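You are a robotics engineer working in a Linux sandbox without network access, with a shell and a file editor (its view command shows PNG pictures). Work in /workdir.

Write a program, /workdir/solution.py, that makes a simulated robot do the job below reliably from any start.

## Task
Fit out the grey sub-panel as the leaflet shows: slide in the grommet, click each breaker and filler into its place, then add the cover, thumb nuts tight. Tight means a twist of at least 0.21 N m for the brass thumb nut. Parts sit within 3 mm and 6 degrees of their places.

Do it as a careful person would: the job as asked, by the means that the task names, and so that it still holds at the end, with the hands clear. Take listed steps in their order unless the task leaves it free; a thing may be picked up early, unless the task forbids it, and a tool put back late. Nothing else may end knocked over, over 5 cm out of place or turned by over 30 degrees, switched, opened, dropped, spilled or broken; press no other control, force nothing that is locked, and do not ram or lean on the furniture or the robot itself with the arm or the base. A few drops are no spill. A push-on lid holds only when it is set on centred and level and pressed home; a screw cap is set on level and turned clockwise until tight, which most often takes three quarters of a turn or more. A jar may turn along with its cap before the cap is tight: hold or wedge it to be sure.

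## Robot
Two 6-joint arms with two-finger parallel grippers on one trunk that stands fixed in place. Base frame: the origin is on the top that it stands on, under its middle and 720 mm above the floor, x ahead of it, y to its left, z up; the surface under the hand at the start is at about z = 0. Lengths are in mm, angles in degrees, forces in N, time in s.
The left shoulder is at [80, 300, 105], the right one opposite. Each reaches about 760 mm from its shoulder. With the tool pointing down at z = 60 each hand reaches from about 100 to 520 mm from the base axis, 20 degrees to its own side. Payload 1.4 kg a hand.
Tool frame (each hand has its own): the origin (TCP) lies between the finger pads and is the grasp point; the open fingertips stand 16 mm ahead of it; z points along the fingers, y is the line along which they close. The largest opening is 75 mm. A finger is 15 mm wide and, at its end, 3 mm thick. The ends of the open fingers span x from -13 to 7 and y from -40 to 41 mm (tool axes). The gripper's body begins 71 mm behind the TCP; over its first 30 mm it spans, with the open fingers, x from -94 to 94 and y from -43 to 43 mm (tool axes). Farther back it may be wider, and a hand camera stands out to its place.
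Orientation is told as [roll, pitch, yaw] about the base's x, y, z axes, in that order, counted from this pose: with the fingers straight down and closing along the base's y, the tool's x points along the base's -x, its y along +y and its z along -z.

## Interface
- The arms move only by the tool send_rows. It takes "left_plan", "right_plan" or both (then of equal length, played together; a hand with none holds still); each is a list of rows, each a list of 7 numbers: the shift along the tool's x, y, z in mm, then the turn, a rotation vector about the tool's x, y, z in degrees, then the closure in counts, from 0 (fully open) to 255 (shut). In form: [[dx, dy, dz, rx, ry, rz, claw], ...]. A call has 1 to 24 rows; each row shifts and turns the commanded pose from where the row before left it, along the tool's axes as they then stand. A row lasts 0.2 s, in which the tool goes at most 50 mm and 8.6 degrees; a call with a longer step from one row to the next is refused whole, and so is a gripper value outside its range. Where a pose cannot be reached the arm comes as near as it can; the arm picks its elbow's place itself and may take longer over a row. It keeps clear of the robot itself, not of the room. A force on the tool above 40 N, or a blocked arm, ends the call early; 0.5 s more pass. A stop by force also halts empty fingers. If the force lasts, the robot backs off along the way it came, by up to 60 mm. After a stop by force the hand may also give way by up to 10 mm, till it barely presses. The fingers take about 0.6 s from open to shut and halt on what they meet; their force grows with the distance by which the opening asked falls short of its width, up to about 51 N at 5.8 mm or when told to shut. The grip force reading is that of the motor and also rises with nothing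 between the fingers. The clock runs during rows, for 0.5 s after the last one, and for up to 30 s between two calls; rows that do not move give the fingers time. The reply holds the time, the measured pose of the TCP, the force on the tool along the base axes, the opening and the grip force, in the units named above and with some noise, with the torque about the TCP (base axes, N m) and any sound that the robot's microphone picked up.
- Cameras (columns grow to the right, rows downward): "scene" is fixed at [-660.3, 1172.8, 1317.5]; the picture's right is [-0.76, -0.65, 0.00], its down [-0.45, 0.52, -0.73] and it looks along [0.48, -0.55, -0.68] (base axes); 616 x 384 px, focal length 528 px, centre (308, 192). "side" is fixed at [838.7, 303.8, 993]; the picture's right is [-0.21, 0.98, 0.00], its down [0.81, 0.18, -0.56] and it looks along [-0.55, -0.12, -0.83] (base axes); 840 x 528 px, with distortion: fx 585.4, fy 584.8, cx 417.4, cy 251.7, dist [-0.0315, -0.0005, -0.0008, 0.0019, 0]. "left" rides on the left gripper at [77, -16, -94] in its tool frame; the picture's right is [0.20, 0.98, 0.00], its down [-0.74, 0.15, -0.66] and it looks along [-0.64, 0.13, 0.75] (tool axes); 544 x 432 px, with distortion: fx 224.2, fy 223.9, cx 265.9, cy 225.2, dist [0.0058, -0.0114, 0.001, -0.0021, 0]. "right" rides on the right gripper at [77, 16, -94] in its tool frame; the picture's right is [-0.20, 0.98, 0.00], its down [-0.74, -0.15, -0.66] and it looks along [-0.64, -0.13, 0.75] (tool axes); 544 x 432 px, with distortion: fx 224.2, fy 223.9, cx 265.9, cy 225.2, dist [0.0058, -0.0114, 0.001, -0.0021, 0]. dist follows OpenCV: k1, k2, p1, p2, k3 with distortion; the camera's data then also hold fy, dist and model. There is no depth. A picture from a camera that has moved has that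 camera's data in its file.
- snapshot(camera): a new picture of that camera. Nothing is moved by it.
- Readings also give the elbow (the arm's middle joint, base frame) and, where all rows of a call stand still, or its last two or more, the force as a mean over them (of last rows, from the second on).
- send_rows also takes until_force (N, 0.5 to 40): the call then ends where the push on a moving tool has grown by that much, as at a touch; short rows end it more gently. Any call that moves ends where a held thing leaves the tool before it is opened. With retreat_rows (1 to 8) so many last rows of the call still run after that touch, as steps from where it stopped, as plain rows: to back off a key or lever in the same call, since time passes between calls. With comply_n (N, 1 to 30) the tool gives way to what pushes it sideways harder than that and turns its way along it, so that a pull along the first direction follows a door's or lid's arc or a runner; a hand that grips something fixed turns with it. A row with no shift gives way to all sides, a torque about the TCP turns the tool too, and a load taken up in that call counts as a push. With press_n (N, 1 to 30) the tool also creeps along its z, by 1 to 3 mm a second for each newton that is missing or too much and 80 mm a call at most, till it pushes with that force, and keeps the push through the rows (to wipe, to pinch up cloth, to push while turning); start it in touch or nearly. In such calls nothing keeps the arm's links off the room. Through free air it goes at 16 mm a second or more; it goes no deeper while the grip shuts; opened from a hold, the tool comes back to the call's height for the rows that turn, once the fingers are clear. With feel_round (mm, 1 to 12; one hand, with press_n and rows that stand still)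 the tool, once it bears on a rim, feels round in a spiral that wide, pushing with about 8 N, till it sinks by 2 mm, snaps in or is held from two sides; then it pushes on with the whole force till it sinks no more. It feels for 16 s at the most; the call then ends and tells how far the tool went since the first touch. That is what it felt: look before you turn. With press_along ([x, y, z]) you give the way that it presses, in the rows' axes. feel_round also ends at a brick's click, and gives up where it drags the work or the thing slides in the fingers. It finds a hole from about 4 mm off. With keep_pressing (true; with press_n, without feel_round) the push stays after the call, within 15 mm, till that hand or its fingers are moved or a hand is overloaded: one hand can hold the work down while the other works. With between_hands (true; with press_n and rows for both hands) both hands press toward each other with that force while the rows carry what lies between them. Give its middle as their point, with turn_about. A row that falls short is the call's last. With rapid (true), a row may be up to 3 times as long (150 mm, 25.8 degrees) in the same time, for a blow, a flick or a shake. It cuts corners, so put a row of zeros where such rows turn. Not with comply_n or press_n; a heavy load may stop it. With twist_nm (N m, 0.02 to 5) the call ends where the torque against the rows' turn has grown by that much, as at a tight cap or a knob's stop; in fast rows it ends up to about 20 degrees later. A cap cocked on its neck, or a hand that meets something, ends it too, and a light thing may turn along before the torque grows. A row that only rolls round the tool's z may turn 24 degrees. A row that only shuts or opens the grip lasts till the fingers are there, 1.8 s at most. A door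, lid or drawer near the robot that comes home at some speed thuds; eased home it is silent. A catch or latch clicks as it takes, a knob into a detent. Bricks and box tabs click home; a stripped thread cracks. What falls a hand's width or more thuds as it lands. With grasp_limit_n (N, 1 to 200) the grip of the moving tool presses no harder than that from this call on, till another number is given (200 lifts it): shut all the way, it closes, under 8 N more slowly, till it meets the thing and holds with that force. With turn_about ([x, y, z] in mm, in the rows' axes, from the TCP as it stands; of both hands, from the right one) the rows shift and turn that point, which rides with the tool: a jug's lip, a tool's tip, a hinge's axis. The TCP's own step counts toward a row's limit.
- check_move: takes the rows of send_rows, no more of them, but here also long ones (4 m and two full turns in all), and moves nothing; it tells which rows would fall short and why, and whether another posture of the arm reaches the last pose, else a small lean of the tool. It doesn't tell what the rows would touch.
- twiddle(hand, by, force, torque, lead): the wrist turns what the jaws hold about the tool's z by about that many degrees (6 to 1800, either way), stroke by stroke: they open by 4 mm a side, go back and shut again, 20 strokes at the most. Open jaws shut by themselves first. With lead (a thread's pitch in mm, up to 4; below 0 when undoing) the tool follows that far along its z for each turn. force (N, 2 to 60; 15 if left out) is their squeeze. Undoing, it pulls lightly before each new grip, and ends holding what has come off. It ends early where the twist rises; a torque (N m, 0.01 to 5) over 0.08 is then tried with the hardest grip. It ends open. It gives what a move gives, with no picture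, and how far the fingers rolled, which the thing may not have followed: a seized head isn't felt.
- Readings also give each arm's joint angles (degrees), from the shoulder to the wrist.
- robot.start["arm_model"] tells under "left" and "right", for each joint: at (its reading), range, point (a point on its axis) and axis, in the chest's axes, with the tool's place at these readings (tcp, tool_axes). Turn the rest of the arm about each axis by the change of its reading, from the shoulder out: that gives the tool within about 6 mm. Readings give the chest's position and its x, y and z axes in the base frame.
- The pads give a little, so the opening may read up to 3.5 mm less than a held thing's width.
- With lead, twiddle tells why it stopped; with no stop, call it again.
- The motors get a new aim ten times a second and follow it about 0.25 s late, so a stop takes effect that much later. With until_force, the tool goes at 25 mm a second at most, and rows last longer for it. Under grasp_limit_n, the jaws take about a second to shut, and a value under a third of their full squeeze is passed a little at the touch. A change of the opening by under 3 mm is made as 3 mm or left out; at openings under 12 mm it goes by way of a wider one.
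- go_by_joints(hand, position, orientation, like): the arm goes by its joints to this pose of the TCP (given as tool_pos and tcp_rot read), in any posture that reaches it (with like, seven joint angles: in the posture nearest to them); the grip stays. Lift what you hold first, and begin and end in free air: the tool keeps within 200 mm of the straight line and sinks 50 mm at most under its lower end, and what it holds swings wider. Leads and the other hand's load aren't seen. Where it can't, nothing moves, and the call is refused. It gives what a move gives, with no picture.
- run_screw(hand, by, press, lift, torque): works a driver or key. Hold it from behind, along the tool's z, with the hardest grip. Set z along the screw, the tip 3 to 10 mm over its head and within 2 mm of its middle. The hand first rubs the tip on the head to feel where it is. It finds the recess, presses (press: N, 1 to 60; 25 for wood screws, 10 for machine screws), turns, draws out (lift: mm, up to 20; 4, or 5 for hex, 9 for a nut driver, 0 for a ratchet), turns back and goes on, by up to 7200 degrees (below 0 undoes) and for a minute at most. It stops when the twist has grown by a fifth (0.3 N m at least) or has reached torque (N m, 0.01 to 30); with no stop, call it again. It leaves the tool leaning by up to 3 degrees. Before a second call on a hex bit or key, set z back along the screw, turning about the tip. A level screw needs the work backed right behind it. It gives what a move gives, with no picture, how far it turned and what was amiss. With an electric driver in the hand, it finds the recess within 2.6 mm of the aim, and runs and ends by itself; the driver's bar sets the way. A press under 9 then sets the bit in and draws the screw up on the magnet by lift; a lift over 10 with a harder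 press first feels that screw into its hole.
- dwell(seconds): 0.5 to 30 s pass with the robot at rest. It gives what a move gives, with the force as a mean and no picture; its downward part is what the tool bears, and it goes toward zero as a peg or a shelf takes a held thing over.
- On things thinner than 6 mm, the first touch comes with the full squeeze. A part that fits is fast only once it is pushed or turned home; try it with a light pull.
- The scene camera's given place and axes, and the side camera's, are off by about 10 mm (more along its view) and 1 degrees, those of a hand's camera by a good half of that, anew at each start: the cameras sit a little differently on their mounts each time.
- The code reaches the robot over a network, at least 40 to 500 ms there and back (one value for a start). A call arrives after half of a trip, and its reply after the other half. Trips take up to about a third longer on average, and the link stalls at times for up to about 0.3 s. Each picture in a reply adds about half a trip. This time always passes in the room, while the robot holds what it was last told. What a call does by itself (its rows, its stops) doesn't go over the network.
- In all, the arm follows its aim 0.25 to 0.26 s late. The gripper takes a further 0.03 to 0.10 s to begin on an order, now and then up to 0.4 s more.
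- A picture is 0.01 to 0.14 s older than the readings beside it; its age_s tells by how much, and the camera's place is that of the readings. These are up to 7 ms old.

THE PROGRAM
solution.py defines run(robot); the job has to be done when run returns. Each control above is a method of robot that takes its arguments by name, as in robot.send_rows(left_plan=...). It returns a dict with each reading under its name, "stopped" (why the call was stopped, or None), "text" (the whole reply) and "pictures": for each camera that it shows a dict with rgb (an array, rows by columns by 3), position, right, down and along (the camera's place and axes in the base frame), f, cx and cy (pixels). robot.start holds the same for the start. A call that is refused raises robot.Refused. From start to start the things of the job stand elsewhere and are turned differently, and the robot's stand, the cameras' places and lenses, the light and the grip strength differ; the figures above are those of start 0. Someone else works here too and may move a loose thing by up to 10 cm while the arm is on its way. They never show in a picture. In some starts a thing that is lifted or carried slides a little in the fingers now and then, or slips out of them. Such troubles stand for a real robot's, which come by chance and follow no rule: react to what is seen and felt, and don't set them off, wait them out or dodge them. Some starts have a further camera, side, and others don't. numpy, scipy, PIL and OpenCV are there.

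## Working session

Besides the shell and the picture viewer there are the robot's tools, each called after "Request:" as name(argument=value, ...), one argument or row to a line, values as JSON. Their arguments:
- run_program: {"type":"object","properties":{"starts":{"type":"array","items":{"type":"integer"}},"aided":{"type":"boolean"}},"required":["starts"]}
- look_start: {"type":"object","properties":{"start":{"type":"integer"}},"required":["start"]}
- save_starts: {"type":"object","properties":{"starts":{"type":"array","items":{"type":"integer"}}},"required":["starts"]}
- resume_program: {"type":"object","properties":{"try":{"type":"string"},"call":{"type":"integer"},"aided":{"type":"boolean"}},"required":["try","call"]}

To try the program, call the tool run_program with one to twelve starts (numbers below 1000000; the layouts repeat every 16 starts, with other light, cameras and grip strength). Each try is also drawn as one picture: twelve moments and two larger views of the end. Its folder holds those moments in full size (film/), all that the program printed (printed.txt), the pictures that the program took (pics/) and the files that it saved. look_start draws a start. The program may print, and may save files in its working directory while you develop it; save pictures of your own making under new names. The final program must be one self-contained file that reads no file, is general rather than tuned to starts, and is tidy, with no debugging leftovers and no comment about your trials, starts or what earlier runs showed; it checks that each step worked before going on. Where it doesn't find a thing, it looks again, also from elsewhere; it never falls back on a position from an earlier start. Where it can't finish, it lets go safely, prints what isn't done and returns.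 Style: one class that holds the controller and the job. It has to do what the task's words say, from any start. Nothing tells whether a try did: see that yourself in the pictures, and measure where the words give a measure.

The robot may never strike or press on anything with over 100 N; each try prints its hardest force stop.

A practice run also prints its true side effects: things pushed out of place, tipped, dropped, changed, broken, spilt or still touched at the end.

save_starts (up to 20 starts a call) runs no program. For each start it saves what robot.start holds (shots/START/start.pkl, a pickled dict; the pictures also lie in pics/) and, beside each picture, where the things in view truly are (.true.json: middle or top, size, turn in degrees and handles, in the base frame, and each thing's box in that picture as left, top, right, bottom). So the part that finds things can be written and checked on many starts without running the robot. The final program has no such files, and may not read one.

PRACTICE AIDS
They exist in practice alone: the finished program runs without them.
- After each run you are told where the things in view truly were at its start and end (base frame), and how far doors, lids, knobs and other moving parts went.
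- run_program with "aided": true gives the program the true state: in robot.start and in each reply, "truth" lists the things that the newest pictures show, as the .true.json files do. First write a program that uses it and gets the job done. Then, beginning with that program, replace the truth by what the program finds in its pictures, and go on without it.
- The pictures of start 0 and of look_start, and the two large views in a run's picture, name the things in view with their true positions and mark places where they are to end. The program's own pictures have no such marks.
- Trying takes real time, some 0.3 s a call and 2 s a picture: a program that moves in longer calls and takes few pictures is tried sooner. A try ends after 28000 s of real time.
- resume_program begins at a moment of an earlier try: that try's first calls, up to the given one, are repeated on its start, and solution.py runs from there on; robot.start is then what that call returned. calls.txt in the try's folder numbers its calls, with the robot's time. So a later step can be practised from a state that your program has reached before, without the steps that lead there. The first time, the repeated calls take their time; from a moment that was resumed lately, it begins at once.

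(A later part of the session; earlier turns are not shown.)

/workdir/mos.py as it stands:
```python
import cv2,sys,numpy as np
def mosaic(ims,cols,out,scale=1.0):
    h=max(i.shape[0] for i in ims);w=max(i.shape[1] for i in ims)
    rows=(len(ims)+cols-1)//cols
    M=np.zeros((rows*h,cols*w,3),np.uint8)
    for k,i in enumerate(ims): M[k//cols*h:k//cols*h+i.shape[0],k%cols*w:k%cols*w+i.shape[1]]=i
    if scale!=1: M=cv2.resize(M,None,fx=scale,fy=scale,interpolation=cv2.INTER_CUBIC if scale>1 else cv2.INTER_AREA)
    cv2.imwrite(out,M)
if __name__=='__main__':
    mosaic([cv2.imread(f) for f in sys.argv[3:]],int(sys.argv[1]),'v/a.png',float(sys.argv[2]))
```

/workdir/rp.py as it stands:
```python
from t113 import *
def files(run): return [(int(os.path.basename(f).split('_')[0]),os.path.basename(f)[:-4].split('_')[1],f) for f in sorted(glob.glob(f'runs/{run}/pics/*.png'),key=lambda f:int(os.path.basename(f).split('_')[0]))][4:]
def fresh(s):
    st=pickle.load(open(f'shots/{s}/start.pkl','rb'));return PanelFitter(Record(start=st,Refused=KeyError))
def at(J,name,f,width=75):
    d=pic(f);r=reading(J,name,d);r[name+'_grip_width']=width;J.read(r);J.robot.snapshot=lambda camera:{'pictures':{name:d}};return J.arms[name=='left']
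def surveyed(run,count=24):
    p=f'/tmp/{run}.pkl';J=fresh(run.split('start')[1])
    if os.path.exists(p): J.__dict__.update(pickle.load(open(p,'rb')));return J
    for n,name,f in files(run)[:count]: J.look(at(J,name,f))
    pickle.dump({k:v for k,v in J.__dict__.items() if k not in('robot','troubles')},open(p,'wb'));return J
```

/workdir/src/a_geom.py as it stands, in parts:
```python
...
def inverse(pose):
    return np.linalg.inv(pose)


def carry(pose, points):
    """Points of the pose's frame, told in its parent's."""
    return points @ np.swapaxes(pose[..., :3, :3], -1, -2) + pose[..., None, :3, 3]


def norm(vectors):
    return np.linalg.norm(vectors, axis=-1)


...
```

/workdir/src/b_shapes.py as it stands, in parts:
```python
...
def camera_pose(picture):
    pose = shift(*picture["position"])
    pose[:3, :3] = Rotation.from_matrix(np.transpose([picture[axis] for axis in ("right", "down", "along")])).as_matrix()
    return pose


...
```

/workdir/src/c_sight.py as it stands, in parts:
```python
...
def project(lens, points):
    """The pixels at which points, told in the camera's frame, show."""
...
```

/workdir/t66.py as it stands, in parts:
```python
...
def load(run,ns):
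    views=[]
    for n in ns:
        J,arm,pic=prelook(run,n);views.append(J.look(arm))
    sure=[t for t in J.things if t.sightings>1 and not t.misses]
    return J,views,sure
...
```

Request:
run_program(
  starts=[5008,5009,5010,5012,5013,5014,5015,5017,5018,5019,5021,5023],
)

```text
start 5008: the program ran to its end; ended at 2191 s after 1079 calls; force stops 0; side effects: none; picture: runs/053_start5008/film.png
truly, at the start (base frame, mm): black cable grommet middle [161.0, 609.0, 17.0], turned 90.0 degrees; grey panel cover middle [289.0, 421.0, 13.0], turned 7.0 degrees; green double breaker middle [449.0, 169.0, 25.0], turned -121.0 degrees; yellow single breaker middle [396.0, -35.0, 12.0], turned 110.0 degrees; blue single breaker middle [514.0, -158.0, 12.0], turned 167.0 degrees; yellow single breaker middle [127.0, -11.0, 12.0], turned 150.0 degrees; white blank filler middle [133.0, -126.0, 12.0], turned 40.0 degrees; blue single breaker middle [400.0, -186.0, 12.0], turned 41.0 degrees; white blank filler middle [286.0, -271.0, 12.0], turned -174.0 degrees; yellow single breaker middle [276.0, -114.0, 12.0], turned 156.0 degrees; blue single breaker middle [115.0, 126.0, 12.0], turned 104.0 degrees; red double breaker middle [234.0, -368.0, 25.0], turned 114.0 degrees; brass thumb nut middle [536.0, 489.0, 9.0], turned -58.0 degrees; brass thumb nut middle [509.0, 405.0, 9.0], turned -110.0 degrees; leaflet middle [609.0, 141.0, 133.0], turned -91.0 degrees
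truly, at the end (base frame, mm): grey panel cover middle [295.0, 141.0, 69.0], turned -90.0 degrees; green double breaker middle [340.0, 191.0, 45.0], turned -90.0 degrees; yellow single breaker middle [250.0, 153.0, 45.0], turned -90.0 degrees; blue single breaker middle [250.0, 128.0, 45.0], turned -90.0 degrees; yellow single breaker middle [339.0, 103.0, 46.0], turned -90.0 degrees; white blank filler middle [340.0, 77.0, 42.0], turned -89.0 degrees; blue single breaker middle [339.0, 128.0, 46.0], turned -90.0 degrees; white blank filler middle [250.0, 178.0, 42.0], turned -90.0 degrees; yellow single breaker middle [339.0, 153.0, 46.0], turned -90.0 degrees; blue single breaker middle [250.0, 204.0, 45.0], turned -90.0 degrees; red double breaker middle [250.0, 89.0, 45.0], turned -90.0 degrees; brass thumb nut middle [295.0, 37.0, 68.0], turned 163.0 degrees; brass thumb nut middle [295.0, 243.0, 68.0], turned 20.0 degrees; handle dome middle [245.0, -805.0, 16.0], turned -90.0 degrees
Trouble: the blue has slipped out of the fingers.
Trouble: the white has slipped out of the fingers.
Trouble: the nut has slipped out of the fingers.
A nut is tight, at 0.38 N m.
A nut is tight, at 0.41 N m.

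start 5009: the program ran to its end; ended at 2226 s after 1073 calls; force stops 0; side effects: none; picture: runs/053_start5009/film.png
truly, at the start (base frame, mm): black cable grommet middle [187.0, -5.0, 17.0], turned 16.0 degrees; grey panel cover middle [364.0, 133.0, 13.0], turned 0.0 degrees; green double breaker middle [109.0, -474.0, 25.0], turned -87.0 degrees; yellow single breaker middle [180.0, -615.0, 12.0], turned -44.0 degrees; blue single breaker middle [530.0, -519.0, 12.0], turned -75.0 degrees; yellow single breaker middle [463.0, -88.0, 12.0], turned -42.0 degrees; white blank filler middle [389.0, -442.0, 12.0], turned 29.0 degrees; blue single breaker middle [288.0, -458.0, 12.0], turned 59.0 degrees; white blank filler middle [457.0, -632.0, 12.0], turned -178.0 degrees; yellow single breaker middle [186.0, -356.0, 12.0], turned 137.0 degrees; blue single breaker middle [386.0, -352.0, 12.0], turned -81.0 degrees; red double breaker middle [480.0, -357.0, 25.0], turned 85.0 degrees; brass thumb nut middle [369.0, -17.0, 9.0], turned 24.0 degrees; brass thumb nut middle [189.0, 302.0, 9.0], turned -76.0 degrees
truly, at the end (base frame, mm): black cable grommet middle [188.0, -160.0, 39.0], turned 90.0 degrees; grey panel cover middle [296.0, -159.0, 69.0], turned 90.0 degrees; green double breaker middle [340.0, -109.0, 45.0], turned 90.0 degrees; yellow single breaker middle [340.0, -198.0, 45.0], turned 90.0 degrees; blue single breaker middle [250.0, -173.0, 45.0], turned -90.0 degrees; yellow single breaker middle [250.0, -147.0, 45.0], turned 90.0 degrees; white blank filler middle [340.0, -223.0, 41.0], turned 90.0 degrees; blue single breaker middle [340.0, -172.0, 45.0], turned -90.0 degrees; white blank filler middle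 [250.0, -121.0, 41.0], turned -90.0 degrees; yellow single breaker middle [340.0, -147.0, 45.0], turned 90.0 degrees; blue single breaker middle [250.0, -96.0, 45.0], turned -91.0 degrees; red double breaker middle [250.0, -211.0, 46.0], turned 90.0 degrees; brass thumb nut middle [295.0, -57.0, 68.0], turned 74.0 degrees; brass thumb nut middle [295.0, -263.0, 68.0], turned 88.0 degrees
A nut is tight, at 0.48 N m.
A nut is tight, at 0.41 N m.

start 5010: the program ran to its end; ended at 1969 s after 1013 calls; force stops 1, the hardest at 42 N; side effects: none; picture: runs/053_start5010/film.png
truly, at the start (base frame, mm): black cable grommet middle [421.0, 754.0, 17.0], turned -121.0 degrees; grey panel cover middle [134.0, 620.0, 13.0], turned 146.0 degrees; green double breaker middle [229.0, 152.0, 25.0], turned 119.0 degrees; yellow single breaker middle [431.0, 102.0, 12.0], turned -65.0 degrees; blue single breaker middle [374.0, 201.0, 31.0], turned 91.0 degrees; yellow single breaker middle [76.0, -84.0, 12.0], turned -23.0 degrees; white blank filler middle [216.0, 56.0, 12.0], turned -43.0 degrees; blue single breaker middle [341.0, 83.0, 12.0], turned 80.0 degrees; white blank filler middle [212.0, -45.0, 12.0], turned -93.0 degrees; yellow single breaker middle [297.0, -57.0, 12.0], turned -154.0 degrees; blue single breaker middle [419.0, -21.0, 12.0], turned 111.0 degrees; red double breaker middle [-3.0, 150.0, 25.0], turned 131.0 degrees; brass thumb nut middle [333.0, 799.0, 9.0], turned -54.0 degrees; brass thumb nut middle [259.0, 855.0, 9.0], turned 177.0 degrees; leaflet middle [604.0, 241.0, 133.0], turned -89.0 degrees; handle dome middle [330.0, -605.0, 16.0], turned -90.0 degrees
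truly, at the end (base frame, mm): grey panel cover middle [296.0, 339.0, 69.0], turned 90.0 degrees; green double breaker middle [340.0, 391.0, 45.0], turned 90.0 degrees; yellow single breaker middle [341.0, 302.0, 45.0], turned -90.0 degrees; blue single breaker middle [340.0, 328.0, 45.0], turned 90.0 degrees; yellow single breaker middle [250.0, 353.0, 45.0], turned -90.0 degrees; white blank filler middle [341.0, 277.0, 42.0], turned 90.0 degrees; blue single breaker middle [250.0, 404.0, 45.0], turned 90.0 degrees; white blank filler middle [250.0, 378.0, 42.0], turned 90.0 degrees; yellow single breaker middle [340.0, 353.0, 45.0], turned -90.0 degrees; blue single breaker middle [250.0, 328.0, 45.0], turned 90.0 degrees; red double breaker middle [250.0, 289.0, 45.0], turned -90.0 degrees; brass thumb nut middle [295.0, 443.0, 68.0], turned -89.0 degrees; brass thumb nut middle [295.0, 237.0, 68.0], turned 97.0 degrees; handle dome middle [245.0, -605.0, 16.0], turned -90.0 degrees; handle dome middle [330.0, -605.0, 16.0], turned -90.0 degrees
Trouble: the yellow is not where it was.
A nut is tight, at 0.42 N m.
A nut is tight, at 0.39 N m.

start 5012: the program ran to its end; ended at 2238 s after 1072 calls; force stops 0; side effects: none; picture: runs/053_start5012/film.png
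truly, at the start (base frame, mm): black cable grommet middle [354.0, 372.0, 17.0], turned 34.0 degrees; grey panel cover middle [293.0, 220.0, 13.0], turned -3.0 degrees; green double breaker middle [210.0, -388.0, 25.0], turned -124.0 degrees; yellow single breaker middle [414.0, -462.0, 12.0], turned -137.0 degrees; blue single breaker middle [307.0, -393.0, 12.0], turned 59.0 degrees; yellow single breaker middle [453.0, -179.0, 12.0], turned -66.0 degrees; white blank filler middle [436.0, -71.0, 12.0], turned -150.0 degrees; blue single breaker middle [159.0, -288.0, 12.0], turned -100.0 degrees; white blank filler middle [316.0, -519.0, 12.0], turned 14.0 degrees; yellow single breaker middle [115.0, -2.0, 12.0], turned 162.0 degrees; blue single breaker middle [328.0, -283.0, 12.0], turned -162.0 degrees; red double breaker middle [412.0, -297.0, 25.0], turned 5.0 degrees; brass thumb nut middle [459.0, 157.0, 9.0], turned -11.0 degrees; brass thumb nut middle [425.0, 397.0, 9.0], turned 140.0 degrees; leaflet middle [604.0, -85.0, 133.0], turned -90.0 degrees
truly, at the end (base frame, mm): black cable grommet middle [189.0, -60.0, 39.0], turned -90.0 degrees; grey panel cover middle [294.0, -59.0, 69.0], turned -90.0 degrees; green double breaker middle [340.0, -8.0, 45.0], turned -90.0 degrees; yellow single breaker middle [340.0, -98.0, 45.0], turned -90.0 degrees; blue single breaker middle [250.0, 5.0, 45.0], turned -90.0 degrees; yellow single breaker middle [250.0, -46.0, 45.0], turned -91.0 degrees; white blank filler middle [250.0, -21.0, 42.0], turned 90.0 degrees; blue single breaker middle [250.0, -73.0, 45.0], turned 90.0 degrees; white blank filler middle [340.0, -123.0, 42.0], turned -91.0 degrees; yellow single breaker middle [341.0, -48.0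, 45.0], turned 90.0 degrees; blue single breaker middle [340.0, -73.0, 45.0], turned -91.0 degrees; red double breaker middle [250.0, -111.0, 45.0], turned -91.0 degrees; brass thumb nut middle [295.0, -163.0, 68.0], turned -149.0 degrees; brass thumb nut middle [295.0, 43.0, 68.0], turned 74.0 degrees
Trouble: the yellow is not where it was.
A nut is tight, at 0.45 N m.
A nut is tight, at 0.38 N m.

start 5013: the program ran to its end; ended at 1894 s after 1062 calls; force stops 0; side effects: none; picture: runs/053_start5013/film.png
truly, at the start (base frame, mm): black cable grommet middle [299.0, 269.0, 17.0], turned -88.0 degrees; grey panel cover middle [327.0, 62.0, 13.0], turned 2.0 degrees; green double breaker middle [337.0, -738.0, 25.0], turned 72.0 degrees; yellow single breaker middle [388.0, -548.0, 12.0], turned -89.0 degrees; blue single breaker middle [42.0, -512.0, 12.0], turned -136.0 degrees; yellow single breaker middle [218.0, -535.0, 12.0], turned -130.0 degrees; white blank filler middle [393.0, -432.0, 12.0], turned 103.0 degrees; blue single breaker middle [200.0, -768.0, 12.0], turned 130.0 degrees; white blank filler middle [194.0, -631.0, 12.0], turned -95.0 degrees; yellow single breaker middle [327.0, -645.0, 12.0], turned 150.0 degrees; blue single breaker middle [168.0, -404.0, 12.0], turned 5.0 degrees; red double breaker middle [517.0, -550.0, 25.0], turned -38.0 degrees; brass thumb nut middle [104.0, -76.0, 9.0], turned -25.0 degrees; brass thumb nut middle [463.0, 238.0, 9.0], turned -66.0 degrees; leaflet middle [620.0, -271.0, 133.0], turned -89.0 degrees
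truly, at the end (base frame, mm): black cable grommet middle [189.0, -260.0, 39.0], turned -90.0 degrees; grey panel cover middle [294.0, -260.0, 69.0], turned 90.0 degrees; green double breaker middle [340.0, -209.0, 45.0], turned -90.0 degrees; yellow single breaker middle [250.0, -247.0, 45.0], turned 90.0 degrees; blue single breaker middle [250.0, -196.0, 45.0], turned 90.0 degrees; yellow single breaker middle [340.0, -248.0, 45.0], turned 90.0 degrees; white blank filler middle [250.0, -222.0, 41.0], turned 90.0 degrees; blue single breaker middle [340.0, -273.0, 45.0], turned 90.0 degrees; white blank filler middle [340.0, -323.0, 41.0], turned 90.0 degrees; yellow single breaker middle [340.0, -298.0, 45.0], turned 90.0 degrees; blue single breaker middle [250.0, -272.0, 45.0], turned 90.0 degrees; red double breaker middle [249.0, -311.0, 45.0], turned 90.0 degrees; brass thumb nut middle [295.0, -157.0, 68.0], turned -78.0 degrees; brass thumb nut middle [295.0, -363.0, 68.0], turned 141.0 degrees
Trouble: the blue has slipped out of the fingers.
Trouble: the fingers do not get to the blue.
Trouble: the fingers do not get to the blue.
Trouble: the red has slipped out of the fingers.
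A nut is tight, at 0.38 N m.
A nut is tight, at 0.40 N m.

start 5014: the program ran to its end; ended at 2428 s after 1577 calls; force stops 0; side effects: none; picture: runs/053_start5014/film.png
truly, at the start (base frame, mm): black cable grommet middle [246.0, 546.0, 17.0], turned -123.0 degrees; grey panel cover middle [394.0, 383.0, 13.0], turned 4.0 degrees; green double breaker middle [436.0, -53.0, 25.0], turned 104.0 degrees; yellow single breaker middle [346.0, -282.0, 12.0], turned 11.0 degrees; blue single breaker middle [81.0, -152.0, 12.0], turned 2.0 degrees; yellow single breaker middle [372.0, -172.0, 12.0], turned 56.0 degrees; white blank filler middle [244.0, -212.0, 12.0], turned -126.0 degrees; blue single breaker middle [430.0, -388.0, 12.0], turned 167.0 degrees; white blank filler middle [230.0, -406.0, 12.0], turned -79.0 degrees; yellow single breaker middle [460.0, 42.0, 12.0], turned -173.0 degrees; blue single breaker middle [110.0, -8.0, 12.0], turned 47.0 degrees; red double breaker middle [496.0, -227.0, 25.0], turned -50.0 degrees; brass thumb nut middle [440.0, 548.0, 9.0], turned 73.0 degrees; brass thumb nut middle [456.0, 201.0, 9.0], turned -32.0 degrees; leaflet middle [619.0, 40.0, 133.0], turned -90.0 degrees
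truly, at the end (base frame, mm): grey panel cover middle [295.0, 41.0, 69.0], turned -90.0 degrees; green double breaker middle [341.0, 91.0, 45.0], turned -90.0 degrees; yellow single breaker middle [340.0, 53.0, 45.0], turned -90.0 degrees; blue single breaker middle [250.0, 28.0, 45.0], turned 90.0 degrees; yellow single breaker middle [340.0, 2.0, 45.0], turned -91.0 degrees; white blank filler middle [250.0, 79.0, 42.0], turned -89.0 degrees; blue single breaker middle [341.0, 27.0, 45.0], turned -90.0 degrees; white blank filler middle [340.0, -24.0, 42.0], turned -91.0 degrees; yellow single breaker middle [250.0, 54.0, 45.0], turned 90.0 degrees; blue single breaker middle [250.0, 104.0, 45.0], turned 90.0 degrees; red double breaker middle [250.0, -11.0, 45.0], turned -90.0 degrees; brass thumb nut middle [295.0, -63.0, 68.0], turned 115.0 degrees; brass thumb nut middle [295.0, 143.0, 68.0], turned -55.0 degrees
Trouble: the green has slipped out of the fingers.
Trouble: the white has slipped out of the fingers.
Trouble: the blue has slipped out of the fingers.
Trouble: the fingers do not hold the blue as they should.
A nut is tight, at 0.38 N m.
Trouble: the nut has slipped out of the fingers.
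A nut is tight, at 0.38 N m.

start 5015: the program ran to its end; ended at 2260 s after 1074 calls; force stops 0; side effects: none; picture: runs/053_start5015/film.png
truly, at the start (base frame, mm): black cable grommet middle [127.0, 450.0, 17.0], turned -139.0 degrees; grey panel cover middle [355.0, 440.0, 13.0], turned -5.0 degrees; green double breaker middle [432.0, -201.0, 25.0], turned 170.0 degrees; yellow single breaker middle [16.0, -118.0, 12.0], turned -34.0 degrees; blue single breaker middle [107.0, 118.0, 12.0], turned 25.0 degrees; yellow single breaker middle [108.0, -70.0, 12.0], turned 9.0 degrees; white blank filler middle [265.0, -84.0, 12.0], turned -1.0 degrees; blue single breaker middle [161.0, -313.0, 12.0], turned 2.0 degrees; white blank filler middle [398.0, -315.0, 12.0], turned 5.0 degrees; yellow single breaker middle [232.0, -188.0, 12.0], turned 28.0 degrees; blue single breaker middle [437.0, 104.0, 12.0], turned 98.0 degrees; red double breaker middle [437.0, -29.0, 25.0], turned -150.0 degrees; brass thumb nut middle [277.0, 636.0, 9.0], turned -167.0 degrees; brass thumb nut middle [341.0, 731.0, 9.0], turned -138.0 degrees; leaflet middle [609.0, 172.0, 133.0], turned -92.0 degrees
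truly, at the end (base frame, mm): grey panel cover middle [296.0, 140.0, 69.0], turned -90.0 degrees; green double breaker middle [340.0, 191.0, 45.0], turned -91.0 degrees; yellow single breaker middle [250.0, 154.0, 45.0], turned -90.0 degrees; blue single breaker middle [340.0, 128.0, 45.0], turned -90.0 degrees; yellow single breaker middle [339.0, 102.0, 45.0], turned 90.0 degrees; white blank filler middle [340.0, 77.0, 42.0], turned -90.0 degrees; blue single breaker middle [250.0, 127.0, 45.0], turned -90.0 degrees; white blank filler middle [250.0, 179.0, 41.0], turned -90.0 degrees; yellow single breaker middle [340.0, 154.0, 45.0], turned -90.0 degrees; blue single breaker middle [250.0, 204.0, 45.0], turned -90.0 degrees; red double breaker middle [250.0, 89.0, 45.0], turned -90.0 degrees; brass thumb nut middle [295.0, 37.0, 68.0], turned 102.0 degrees; brass thumb nut middle [295.0, 243.0, 68.0], turned -168.0 degrees; handle dome middle [245.0, -805.0, 16.0], turned -90.0 degrees
Trouble: the blue is not where it was.
Trouble: the blue has slipped out of the fingers.
Trouble: the red has slipped out of the fingers.
Trouble: the nut has slipped out of the fingers.
Trouble: the nut is not where it was.
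Trouble: the nut has slipped out of the fingers.
A nut is tight, at 0.38 N m.
A nut is tight, at 0.42 N m.

start 5017: the program ran to its end; ended at 1790 s after 990 calls; force stops 0; side effects: none; picture: runs/053_start5017/film.png
truly, at the start (base frame, mm): black cable grommet middle [62.0, 67.0, 17.0], turned 104.0 degrees; grey panel cover middle [293.0, 64.0, 13.0], turned -12.0 degrees; green double breaker middle [434.0, -438.0, 25.0], turned 66.0 degrees; yellow single breaker middle [388.0, -634.0, 12.0], turned -16.0 degrees; blue single breaker middle [365.0, -545.0, 12.0], turned 88.0 degrees; yellow single breaker middle [143.0, -279.0, 31.0], turned -175.0 degrees; white blank filler middle [535.0, -615.0, 12.0], turned -115.0 degrees; blue single breaker middle [100.0, -497.0, 12.0], turned -113.0 degrees; white blank filler middle [228.0, -558.0, 12.0], turned -101.0 degrees; yellow single breaker middle [67.0, -640.0, 12.0], turned -81.0 degrees; blue single breaker middle [341.0, -435.0, 12.0], turned -13.0 degrees; red double breaker middle [298.0, -652.0, 25.0], turned 62.0 degrees; brass thumb nut middle [239.0, 288.0, 9.0], turned 55.0 degrees; brass thumb nut middle [507.0, 9.0, 9.0], turned -165.0 degrees
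truly, at the end (base frame, mm): black cable grommet middle [188.0, -259.0, 39.0], turned 89.0 degrees; grey panel cover middle [296.0, -259.0, 69.0], turned 90.0 degrees; green double breaker middle [340.0, -209.0, 45.0], turned -90.0 degrees; yellow single breaker middle [340.0, -298.0, 45.0], turned 90.0 degrees; blue single breaker middle [250.0, -196.0, 45.0], turned 90.0 degrees; yellow single breaker middle [250.0, -247.0, 45.0], turned 90.0 degrees; white blank filler middle [250.0, -221.0, 42.0], turned -90.0 degrees; blue single breaker middle [340.0, -273.0, 45.0], turned 90.0 degrees; white blank filler middle [340.0, -323.0, 41.0], turned 90.0 degrees; yellow single breaker middle [340.0, -248.0, 45.0], turned 90.0 degrees; blue single breaker middle [250.0, -272.0, 45.0], turned 91.0 degrees; red double breaker middle [250.0, -311.0, 45.0], turned 90.0 degrees; brass thumb nut middle [295.0, -363.0, 68.0], turned -147.0 degrees; brass thumb nut middle [295.0, -157.0, 68.0], turned -120.0 degrees
A nut is tight, at 0.38 N m.
A nut is tight, at 0.39 N m.

start 5018: the program ran to its end; ended at 1889 s after 983 calls; force stops 0; side effects: none; picture: runs/053_start5018/film.png
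truly, at the start (base frame, mm): black cable grommet middle [111.0, 674.0, 17.0], turned -161.0 degrees; grey panel cover middle [317.0, 635.0, 13.0], turned 167.0 degrees; green double breaker middle [360.0, 105.0, 25.0], turned 168.0 degrees; yellow single breaker middle [353.0, -38.0, 12.0], turned 11.0 degrees; blue single breaker middle [516.0, 51.0, 12.0], turned -166.0 degrees; yellow single breaker middle [271.0, 127.0, 12.0], turned -105.0 degrees; white blank filler middle [456.0, 222.0, 12.0], turned -44.0 degrees; blue single breaker middle [155.0, -17.0, 12.0], turned -30.0 degrees; white blank filler middle [287.0, -131.0, 12.0], turned 5.0 degrees; yellow single breaker middle [468.0, -47.0, 12.0], turned -123.0 degrees; blue single breaker middle [462.0, 355.0, 12.0], turned -157.0 degrees; red double breaker middle [108.0, 144.0, 25.0], turned -127.0 degrees; brass thumb nut middle [270.0, 821.0, 9.0], turned -59.0 degrees; brass thumb nut middle [99.0, 556.0, 9.0], turned 116.0 degrees; leaflet middle [619.0, 340.0, 133.0], turned -90.0 degrees; handle dome middle [330.0, -605.0, 16.0], turned -90.0 degrees
truly, at the end (base frame, mm): black cable grommet middle [188.0, 340.0, 39.0], turned -90.0 degrees; grey panel cover middle [294.0, 339.0, 69.0], turned -90.0 degrees; green double breaker middle [340.0, 391.0, 45.0], turned -90.0 degrees; yellow single breaker middle [250.0, 353.0, 45.0], turned 90.0 degrees; blue single breaker middle [340.0, 327.0, 45.0], turned 90.0 degrees; yellow single breaker middle [340.0, 353.0, 45.0], turned 90.0 degrees; white blank filler middle [250.0, 379.0, 42.0], turned 90.0 degrees; blue single breaker middle [250.0, 404.0, 45.0], turned -90.0 degrees; white blank filler middle [340.0, 277.0, 42.0], turned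 90.0 degrees; yellow single breaker middle [340.0, 302.0, 45.0], turned 90.0 degrees; blue single breaker middle [250.0, 328.0, 45.0], turned -90.0 degrees; red double breaker middle [250.0, 289.0, 45.0], turned 90.0 degrees; brass thumb nut middle [295.0, 237.0, 68.0], turned 171.0 degrees; brass thumb nut middle [295.0, 443.0, 68.0], turned 35.0 degrees; handle dome middle [245.0, -605.0, 16.0], turned -90.0 degrees; handle dome middle [330.0, -605.0, 16.0], turned -90.0 degrees
Trouble: the fingers do not get to the green.
Trouble: the yellow is not where it was.
A nut is tight, at 0.41 N m.
A nut is tight, at 0.44 N m.

start 5019: the program ran to its end; ended at 1930 s after 1058 calls; force stops 2, the hardest at 42 N; side effects: none; picture: runs/053_start5019/film.png
truly, at the start (base frame, mm): black cable grommet middle [420.0, 264.0, 17.0], turned 162.0 degrees; grey panel cover middle [285.0, 58.0, 13.0], turned -157.0 degrees; green double breaker middle [473.0, -394.0, 25.0], turned -52.0 degrees; yellow single breaker middle [323.0, -769.0, 12.0], turned -14.0 degrees; blue single breaker middle [528.0, -559.0, 12.0], turned -4.0 degrees; yellow single breaker middle [446.0, -494.0, 12.0], turned 177.0 degrees; white blank filler middle [358.0, -671.0, 12.0], turned -141.0 degrees; blue single breaker middle [153.0, -460.0, 12.0], turned -152.0 degrees; white blank filler middle [303.0, -546.0, 12.0], turned -126.0 degrees; yellow single breaker middle [94.0, -589.0, 12.0], turned -154.0 degrees; blue single breaker middle [264.0, -681.0, 12.0], turned 93.0 degrees; red double breaker middle [392.0, -588.0, 31.0], turned -88.0 degrees; brass thumb nut middle [294.0, 277.0, 9.0], turned 64.0 degrees; brass thumb nut middle [147.0, 299.0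, 9.0], turned -153.0 degrees
truly, at the end (base frame, mm): black cable grommet middle [189.0, -260.0, 39.0], turned 90.0 degrees; grey panel cover middle [296.0, -261.0, 69.0], turned -90.0 degrees; green double breaker middle [340.0, -209.0, 45.0], turned -90.0 degrees; yellow single breaker middle [250.0, -247.0, 45.0], turned 90.0 degrees; blue single breaker middle [250.0, -273.0, 45.0], turned 90.0 degrees; yellow single breaker middle [340.0, -247.0, 45.0], turned 90.0 degrees; white blank filler middle [250.0, -222.0, 41.0], turned 90.0 degrees; blue single breaker middle [340.0, -272.0, 45.0], turned 90.0 degrees; white blank filler middle [340.0, -324.0, 42.0], turned 90.0 degrees; yellow single breaker middle [340.0, -298.0, 45.0], turned 90.0 degrees; blue single breaker middle [250.0, -196.0, 45.0], turned 90.0 degrees; red double breaker middle [250.0, -311.0, 45.0], turned -90.0 degrees; brass thumb nut middle [295.0, -157.0, 68.0], turned -144.0 degrees; brass thumb nut middle [295.0, -363.0, 68.0], turned 4.0 degrees
Trouble: the yellow is not where it was.
A nut is tight, at 0.36 N m.
A nut is tight, at 0.38 N m.

start 5021: the program ran to its end; ended at 2273 s after 1169 calls; force stops 0; side effects: none; picture: runs/053_start5021/film.png
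truly, at the start (base frame, mm): black cable grommet middle [319.0, 695.0, 17.0], turned 154.0 degrees; grey panel cover middle [310.0, 425.0, 13.0], turned 0.0 degrees; green double breaker middle [105.0, 99.0, 25.0], turned -110.0 degrees; yellow single breaker middle [340.0, -197.0, 12.0], turned 162.0 degrees; blue single breaker middle [466.0, 107.0, 12.0], turned -2.0 degrees; yellow single breaker middle [171.0, -93.0, 12.0], turned -127.0 degrees; white blank filler middle [374.0, -301.0, 12.0], turned -68.0 degrees; blue single breaker middle [238.0, -362.0, 12.0], turned -155.0 degrees; white blank filler middle [352.0, -67.0, 12.0], turned 2.0 degrees; yellow single breaker middle [66.0, -146.0, 12.0], turned 23.0 degrees; blue single breaker middle [461.0, -60.0, 12.0], turned -121.0 degrees; red double breaker middle [462.0, -198.0, 25.0], turned -45.0 degrees; brass thumb nut middle [385.0, 284.0, 9.0], turned -85.0 degrees; brass thumb nut middle [406.0, 591.0, 9.0], turned -64.0 degrees; leaflet middle [620.0, 136.0, 133.0], turned -90.0 degrees
truly, at the end (base frame, mm): black cable grommet middle [189.0, 140.0, 39.0], turned 90.0 degrees; grey panel cover middle [294.0, 141.0, 69.0], turned -90.0 degrees; green double breaker middle [340.0, 191.0, 45.0], turned -90.0 degrees; yellow single breaker middle [339.0, 153.0, 45.0], turned -90.0 degrees; blue single breaker middle [250.0, 204.0, 45.0], turned -90.0 degrees; yellow single breaker middle [340.0, 102.0, 45.0], turned -90.0 degrees; white blank filler middle [250.0, 178.0, 41.0], turned -90.0 degrees; blue single breaker middle [249.0, 128.0, 45.0], turned -90.0 degrees; white blank filler middle [340.0, 76.0, 42.0], turned 90.0 degrees; yellow single breaker middle [250.0, 153.0, 45.0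], turned -91.0 degrees; blue single breaker middle [339.0, 127.0, 45.0], turned -90.0 degrees; red double breaker middle [250.0, 89.0, 45.0], turned -90.0 degrees; brass thumb nut middle [295.0, 37.0, 68.0], turned 23.0 degrees; brass thumb nut middle [295.0, 243.0, 68.0], turned -139.0 degrees; handle dome middle [245.0, -805.0, 16.0], turned -90.0 degrees
Trouble: the blue has slipped out of the fingers.
Trouble: the nut has slipped out of the fingers.
Trouble: the nut is not where it was.
A nut is tight, at 0.38 N m.
A nut is tight, at 0.41 N m.

start 5023: the program ran to its end; ended at 2117 s after 1243 calls; force stops 3, the hardest at 44 N; side effects: none; picture: runs/053_start5023/film.png
truly, at the start (base frame, mm): black cable grommet middle [110.0, 515.0, 17.0], turned 114.0 degrees; grey panel cover middle [457.0, 546.0, 13.0], turned -1.0 degrees; green double breaker middle [307.0, -175.0, 25.0], turned -179.0 degrees; yellow single breaker middle [409.0, -108.0, 12.0], turned 18.0 degrees; blue single breaker middle [189.0, -374.0, 12.0], turned -177.0 degrees; yellow single breaker middle [227.0, -278.0, 12.0], turned 33.0 degrees; white blank filler middle [46.0, -112.0, 12.0], turned 148.0 degrees; blue single breaker middle [334.0, -282.0, 12.0], turned -147.0 degrees; white blank filler middle [75.0, 103.0, 12.0], turned -130.0 degrees; yellow single breaker middle [450.0, 25.0, 12.0], turned -111.0 degrees; blue single breaker middle [506.0, -141.0, 12.0], turned 139.0 degrees; red double breaker middle [303.0, -74.0, 25.0], turned -143.0 degrees; brass thumb nut middle [53.0, 508.0, 9.0], turned -83.0 degrees; brass thumb nut middle [267.0, 667.0, 9.0], turned -94.0 degrees; leaflet middle [622.0, 150.0, 133.0], turned -90.0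 degrees
truly, at the end (base frame, mm): black cable grommet middle [188.0, 140.0, 39.0], turned -90.0 degrees; grey panel cover middle [294.0, 141.0, 69.0], turned -90.0 degrees; green double breaker middle [340.0, 191.0, 45.0], turned 90.0 degrees; yellow single breaker middle [339.0, 153.0, 46.0], turned -90.0 degrees; blue single breaker middle [250.0, 128.0, 45.0], turned -90.0 degrees; yellow single breaker middle [340.0, 103.0, 45.0], turned -90.0 degrees; white blank filler middle [250.0, 178.0, 42.0], turned -90.0 degrees; blue single breaker middle [250.0, 205.0, 45.0], turned -90.0 degrees; white blank filler middle [339.0, 76.0, 42.0], turned -90.0 degrees; yellow single breaker middle [250.0, 153.0, 45.0], turned -90.0 degrees; blue single breaker middle [340.0, 128.0, 45.0], turned 90.0 degrees; red double breaker middle [250.0, 89.0, 45.0], turned -90.0 degrees; brass thumb nut middle [295.0, 243.0, 68.0], turned 117.0 degrees; brass thumb nut middle [295.0, 37.0, 68.0], turned -23.0 degrees; handle dome middle [245.0, -805.0, 16.0], turned -90.0 degrees
Trouble: the yellow is not where it was.
A nut is tight, at 0.40 N m.
A nut is tight, at 0.40 N m.
```

```bash
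cd /workdir; cat > t118.py <<'E'
from rp import *
from mos import mosaic
ims=[]
for s,py in((5008,140),(5010,340),(5014,40),(5015,140)):
    run='053_start%d'%s;F=files(run);notch=np.array([[188.,py,39]]);c=[]
    for n,name,f in F:
        if name not in('left','right'): continue
        d=json.load(open(f[:-3]+'json'));loc=carry(inverse(camera_pose(d)),notch);u=project(d,loc)[0]
        if loc[0,2]>60 and 40<u[0]<504 and 30<u[1]<250 and norm(loc[0])<330: c.append((n,name,f,u,norm(loc[0]),d['position'][0]))
    out=[x for x in c if x[5]<200][-2:]
    pick=sorted({x[0]:x for x in out+[c[len(c)*2//3]]+c[-12::4]}.values(),key=lambda x:x[0])
    pick=(pick+[pick[-1]]*6)[:6]
    print(s,'last call',F[-1][0],[(x[0],round(x[4]),round(x[5])) for x in pick])
    for n,name,f,u,dist,_ in pick:
        im=cv2.imread(f);im=(255*(im/255.)**.7).astype(np.uint8);im=cv2.copyMakeBorder(im,70,70,70,70,0);x,y=(u+70).astype(int)
        im=cv2.resize(im[y-55:y+55,x-55:x+55],(240,240),interpolation=cv2.INTER_CUBIC);cv2.putText(im,'%d #%d'%(s,n),(2,14),0,.5,(0,255,255));ims.append(im)
mosaic(ims,6,'v/a.png')
E
python3 t118.py; ls runs/053_start5008/film | tail -5
```

```text
5008 last call 1143 [(139, 168, 175), (736, 254, 79), (748, 161, 234), (812, 192, 237), (863, 125, 238), (909, 217, 282)]
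5010 last call 1079 [(37, 200, 194), (161, 282, 128), (663, 156, 237), (676, 176, 237), (783, 175, 236), (816, 213, 310)]
5014 last call 1644 [(1102, 300, 304), (1224, 196, 243), (1269, 215, 278), (1385, 263, 233), (1393, 133, 187), (1396, 104, 178)]
5015 last call 1138 [(659, 252, 197), (690, 281, 66), (699, 204, 236), (762, 195, 238), (831, 126, 235), (868, 219, 284)]
07_985s.png
08_1213s.png
09_1499s.png
10_1847s.png
11_2191s.png
```

View /workdir/v/a.png

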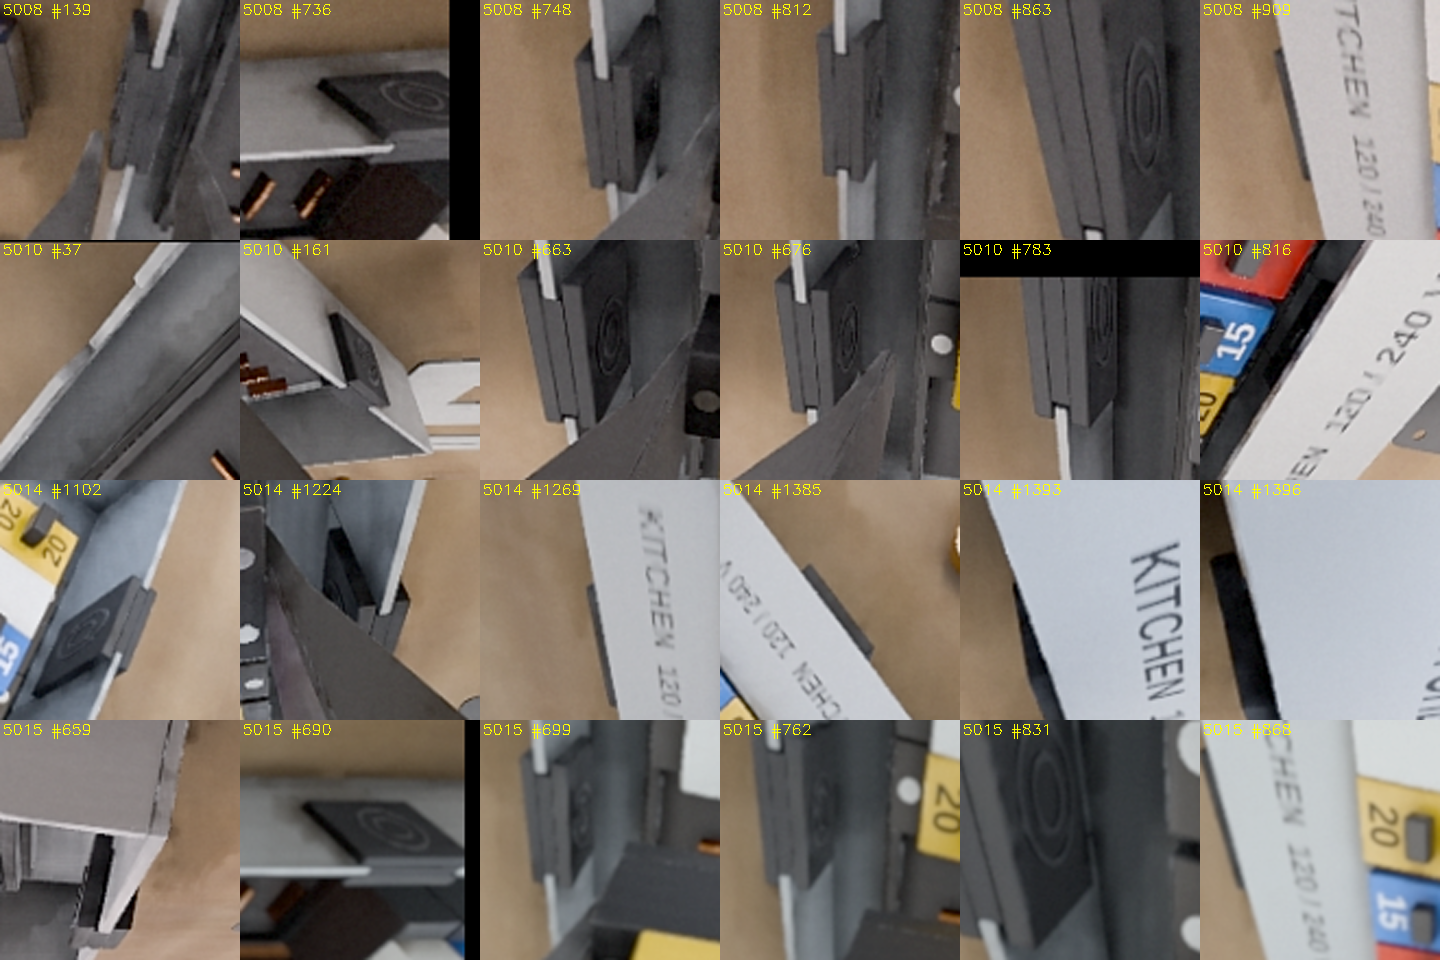

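```bash
cd /workdir; cmp solution.py old/final_d.py && echo same; grep -c "^class " solution.py; cat runs/053_*/printed.txt | sed 's/the \(grommet\|green\|red\|blue\|yellow\|white\|nut\|cover\)/the part/; s/at 0\.[0-9]* N m//' | sort | uniq -c; grep -l slipped runs/053_*/printed.txt | wc -l
```

```text
same
1
     24 A nut is tight, .
      3 Trouble: the fingers do not get to the part.
      1 Trouble: the fingers do not hold the part as they should.
     15 Trouble: the part has slipped out of the fingers.
      8 Trouble: the part is not where it was.
5
```

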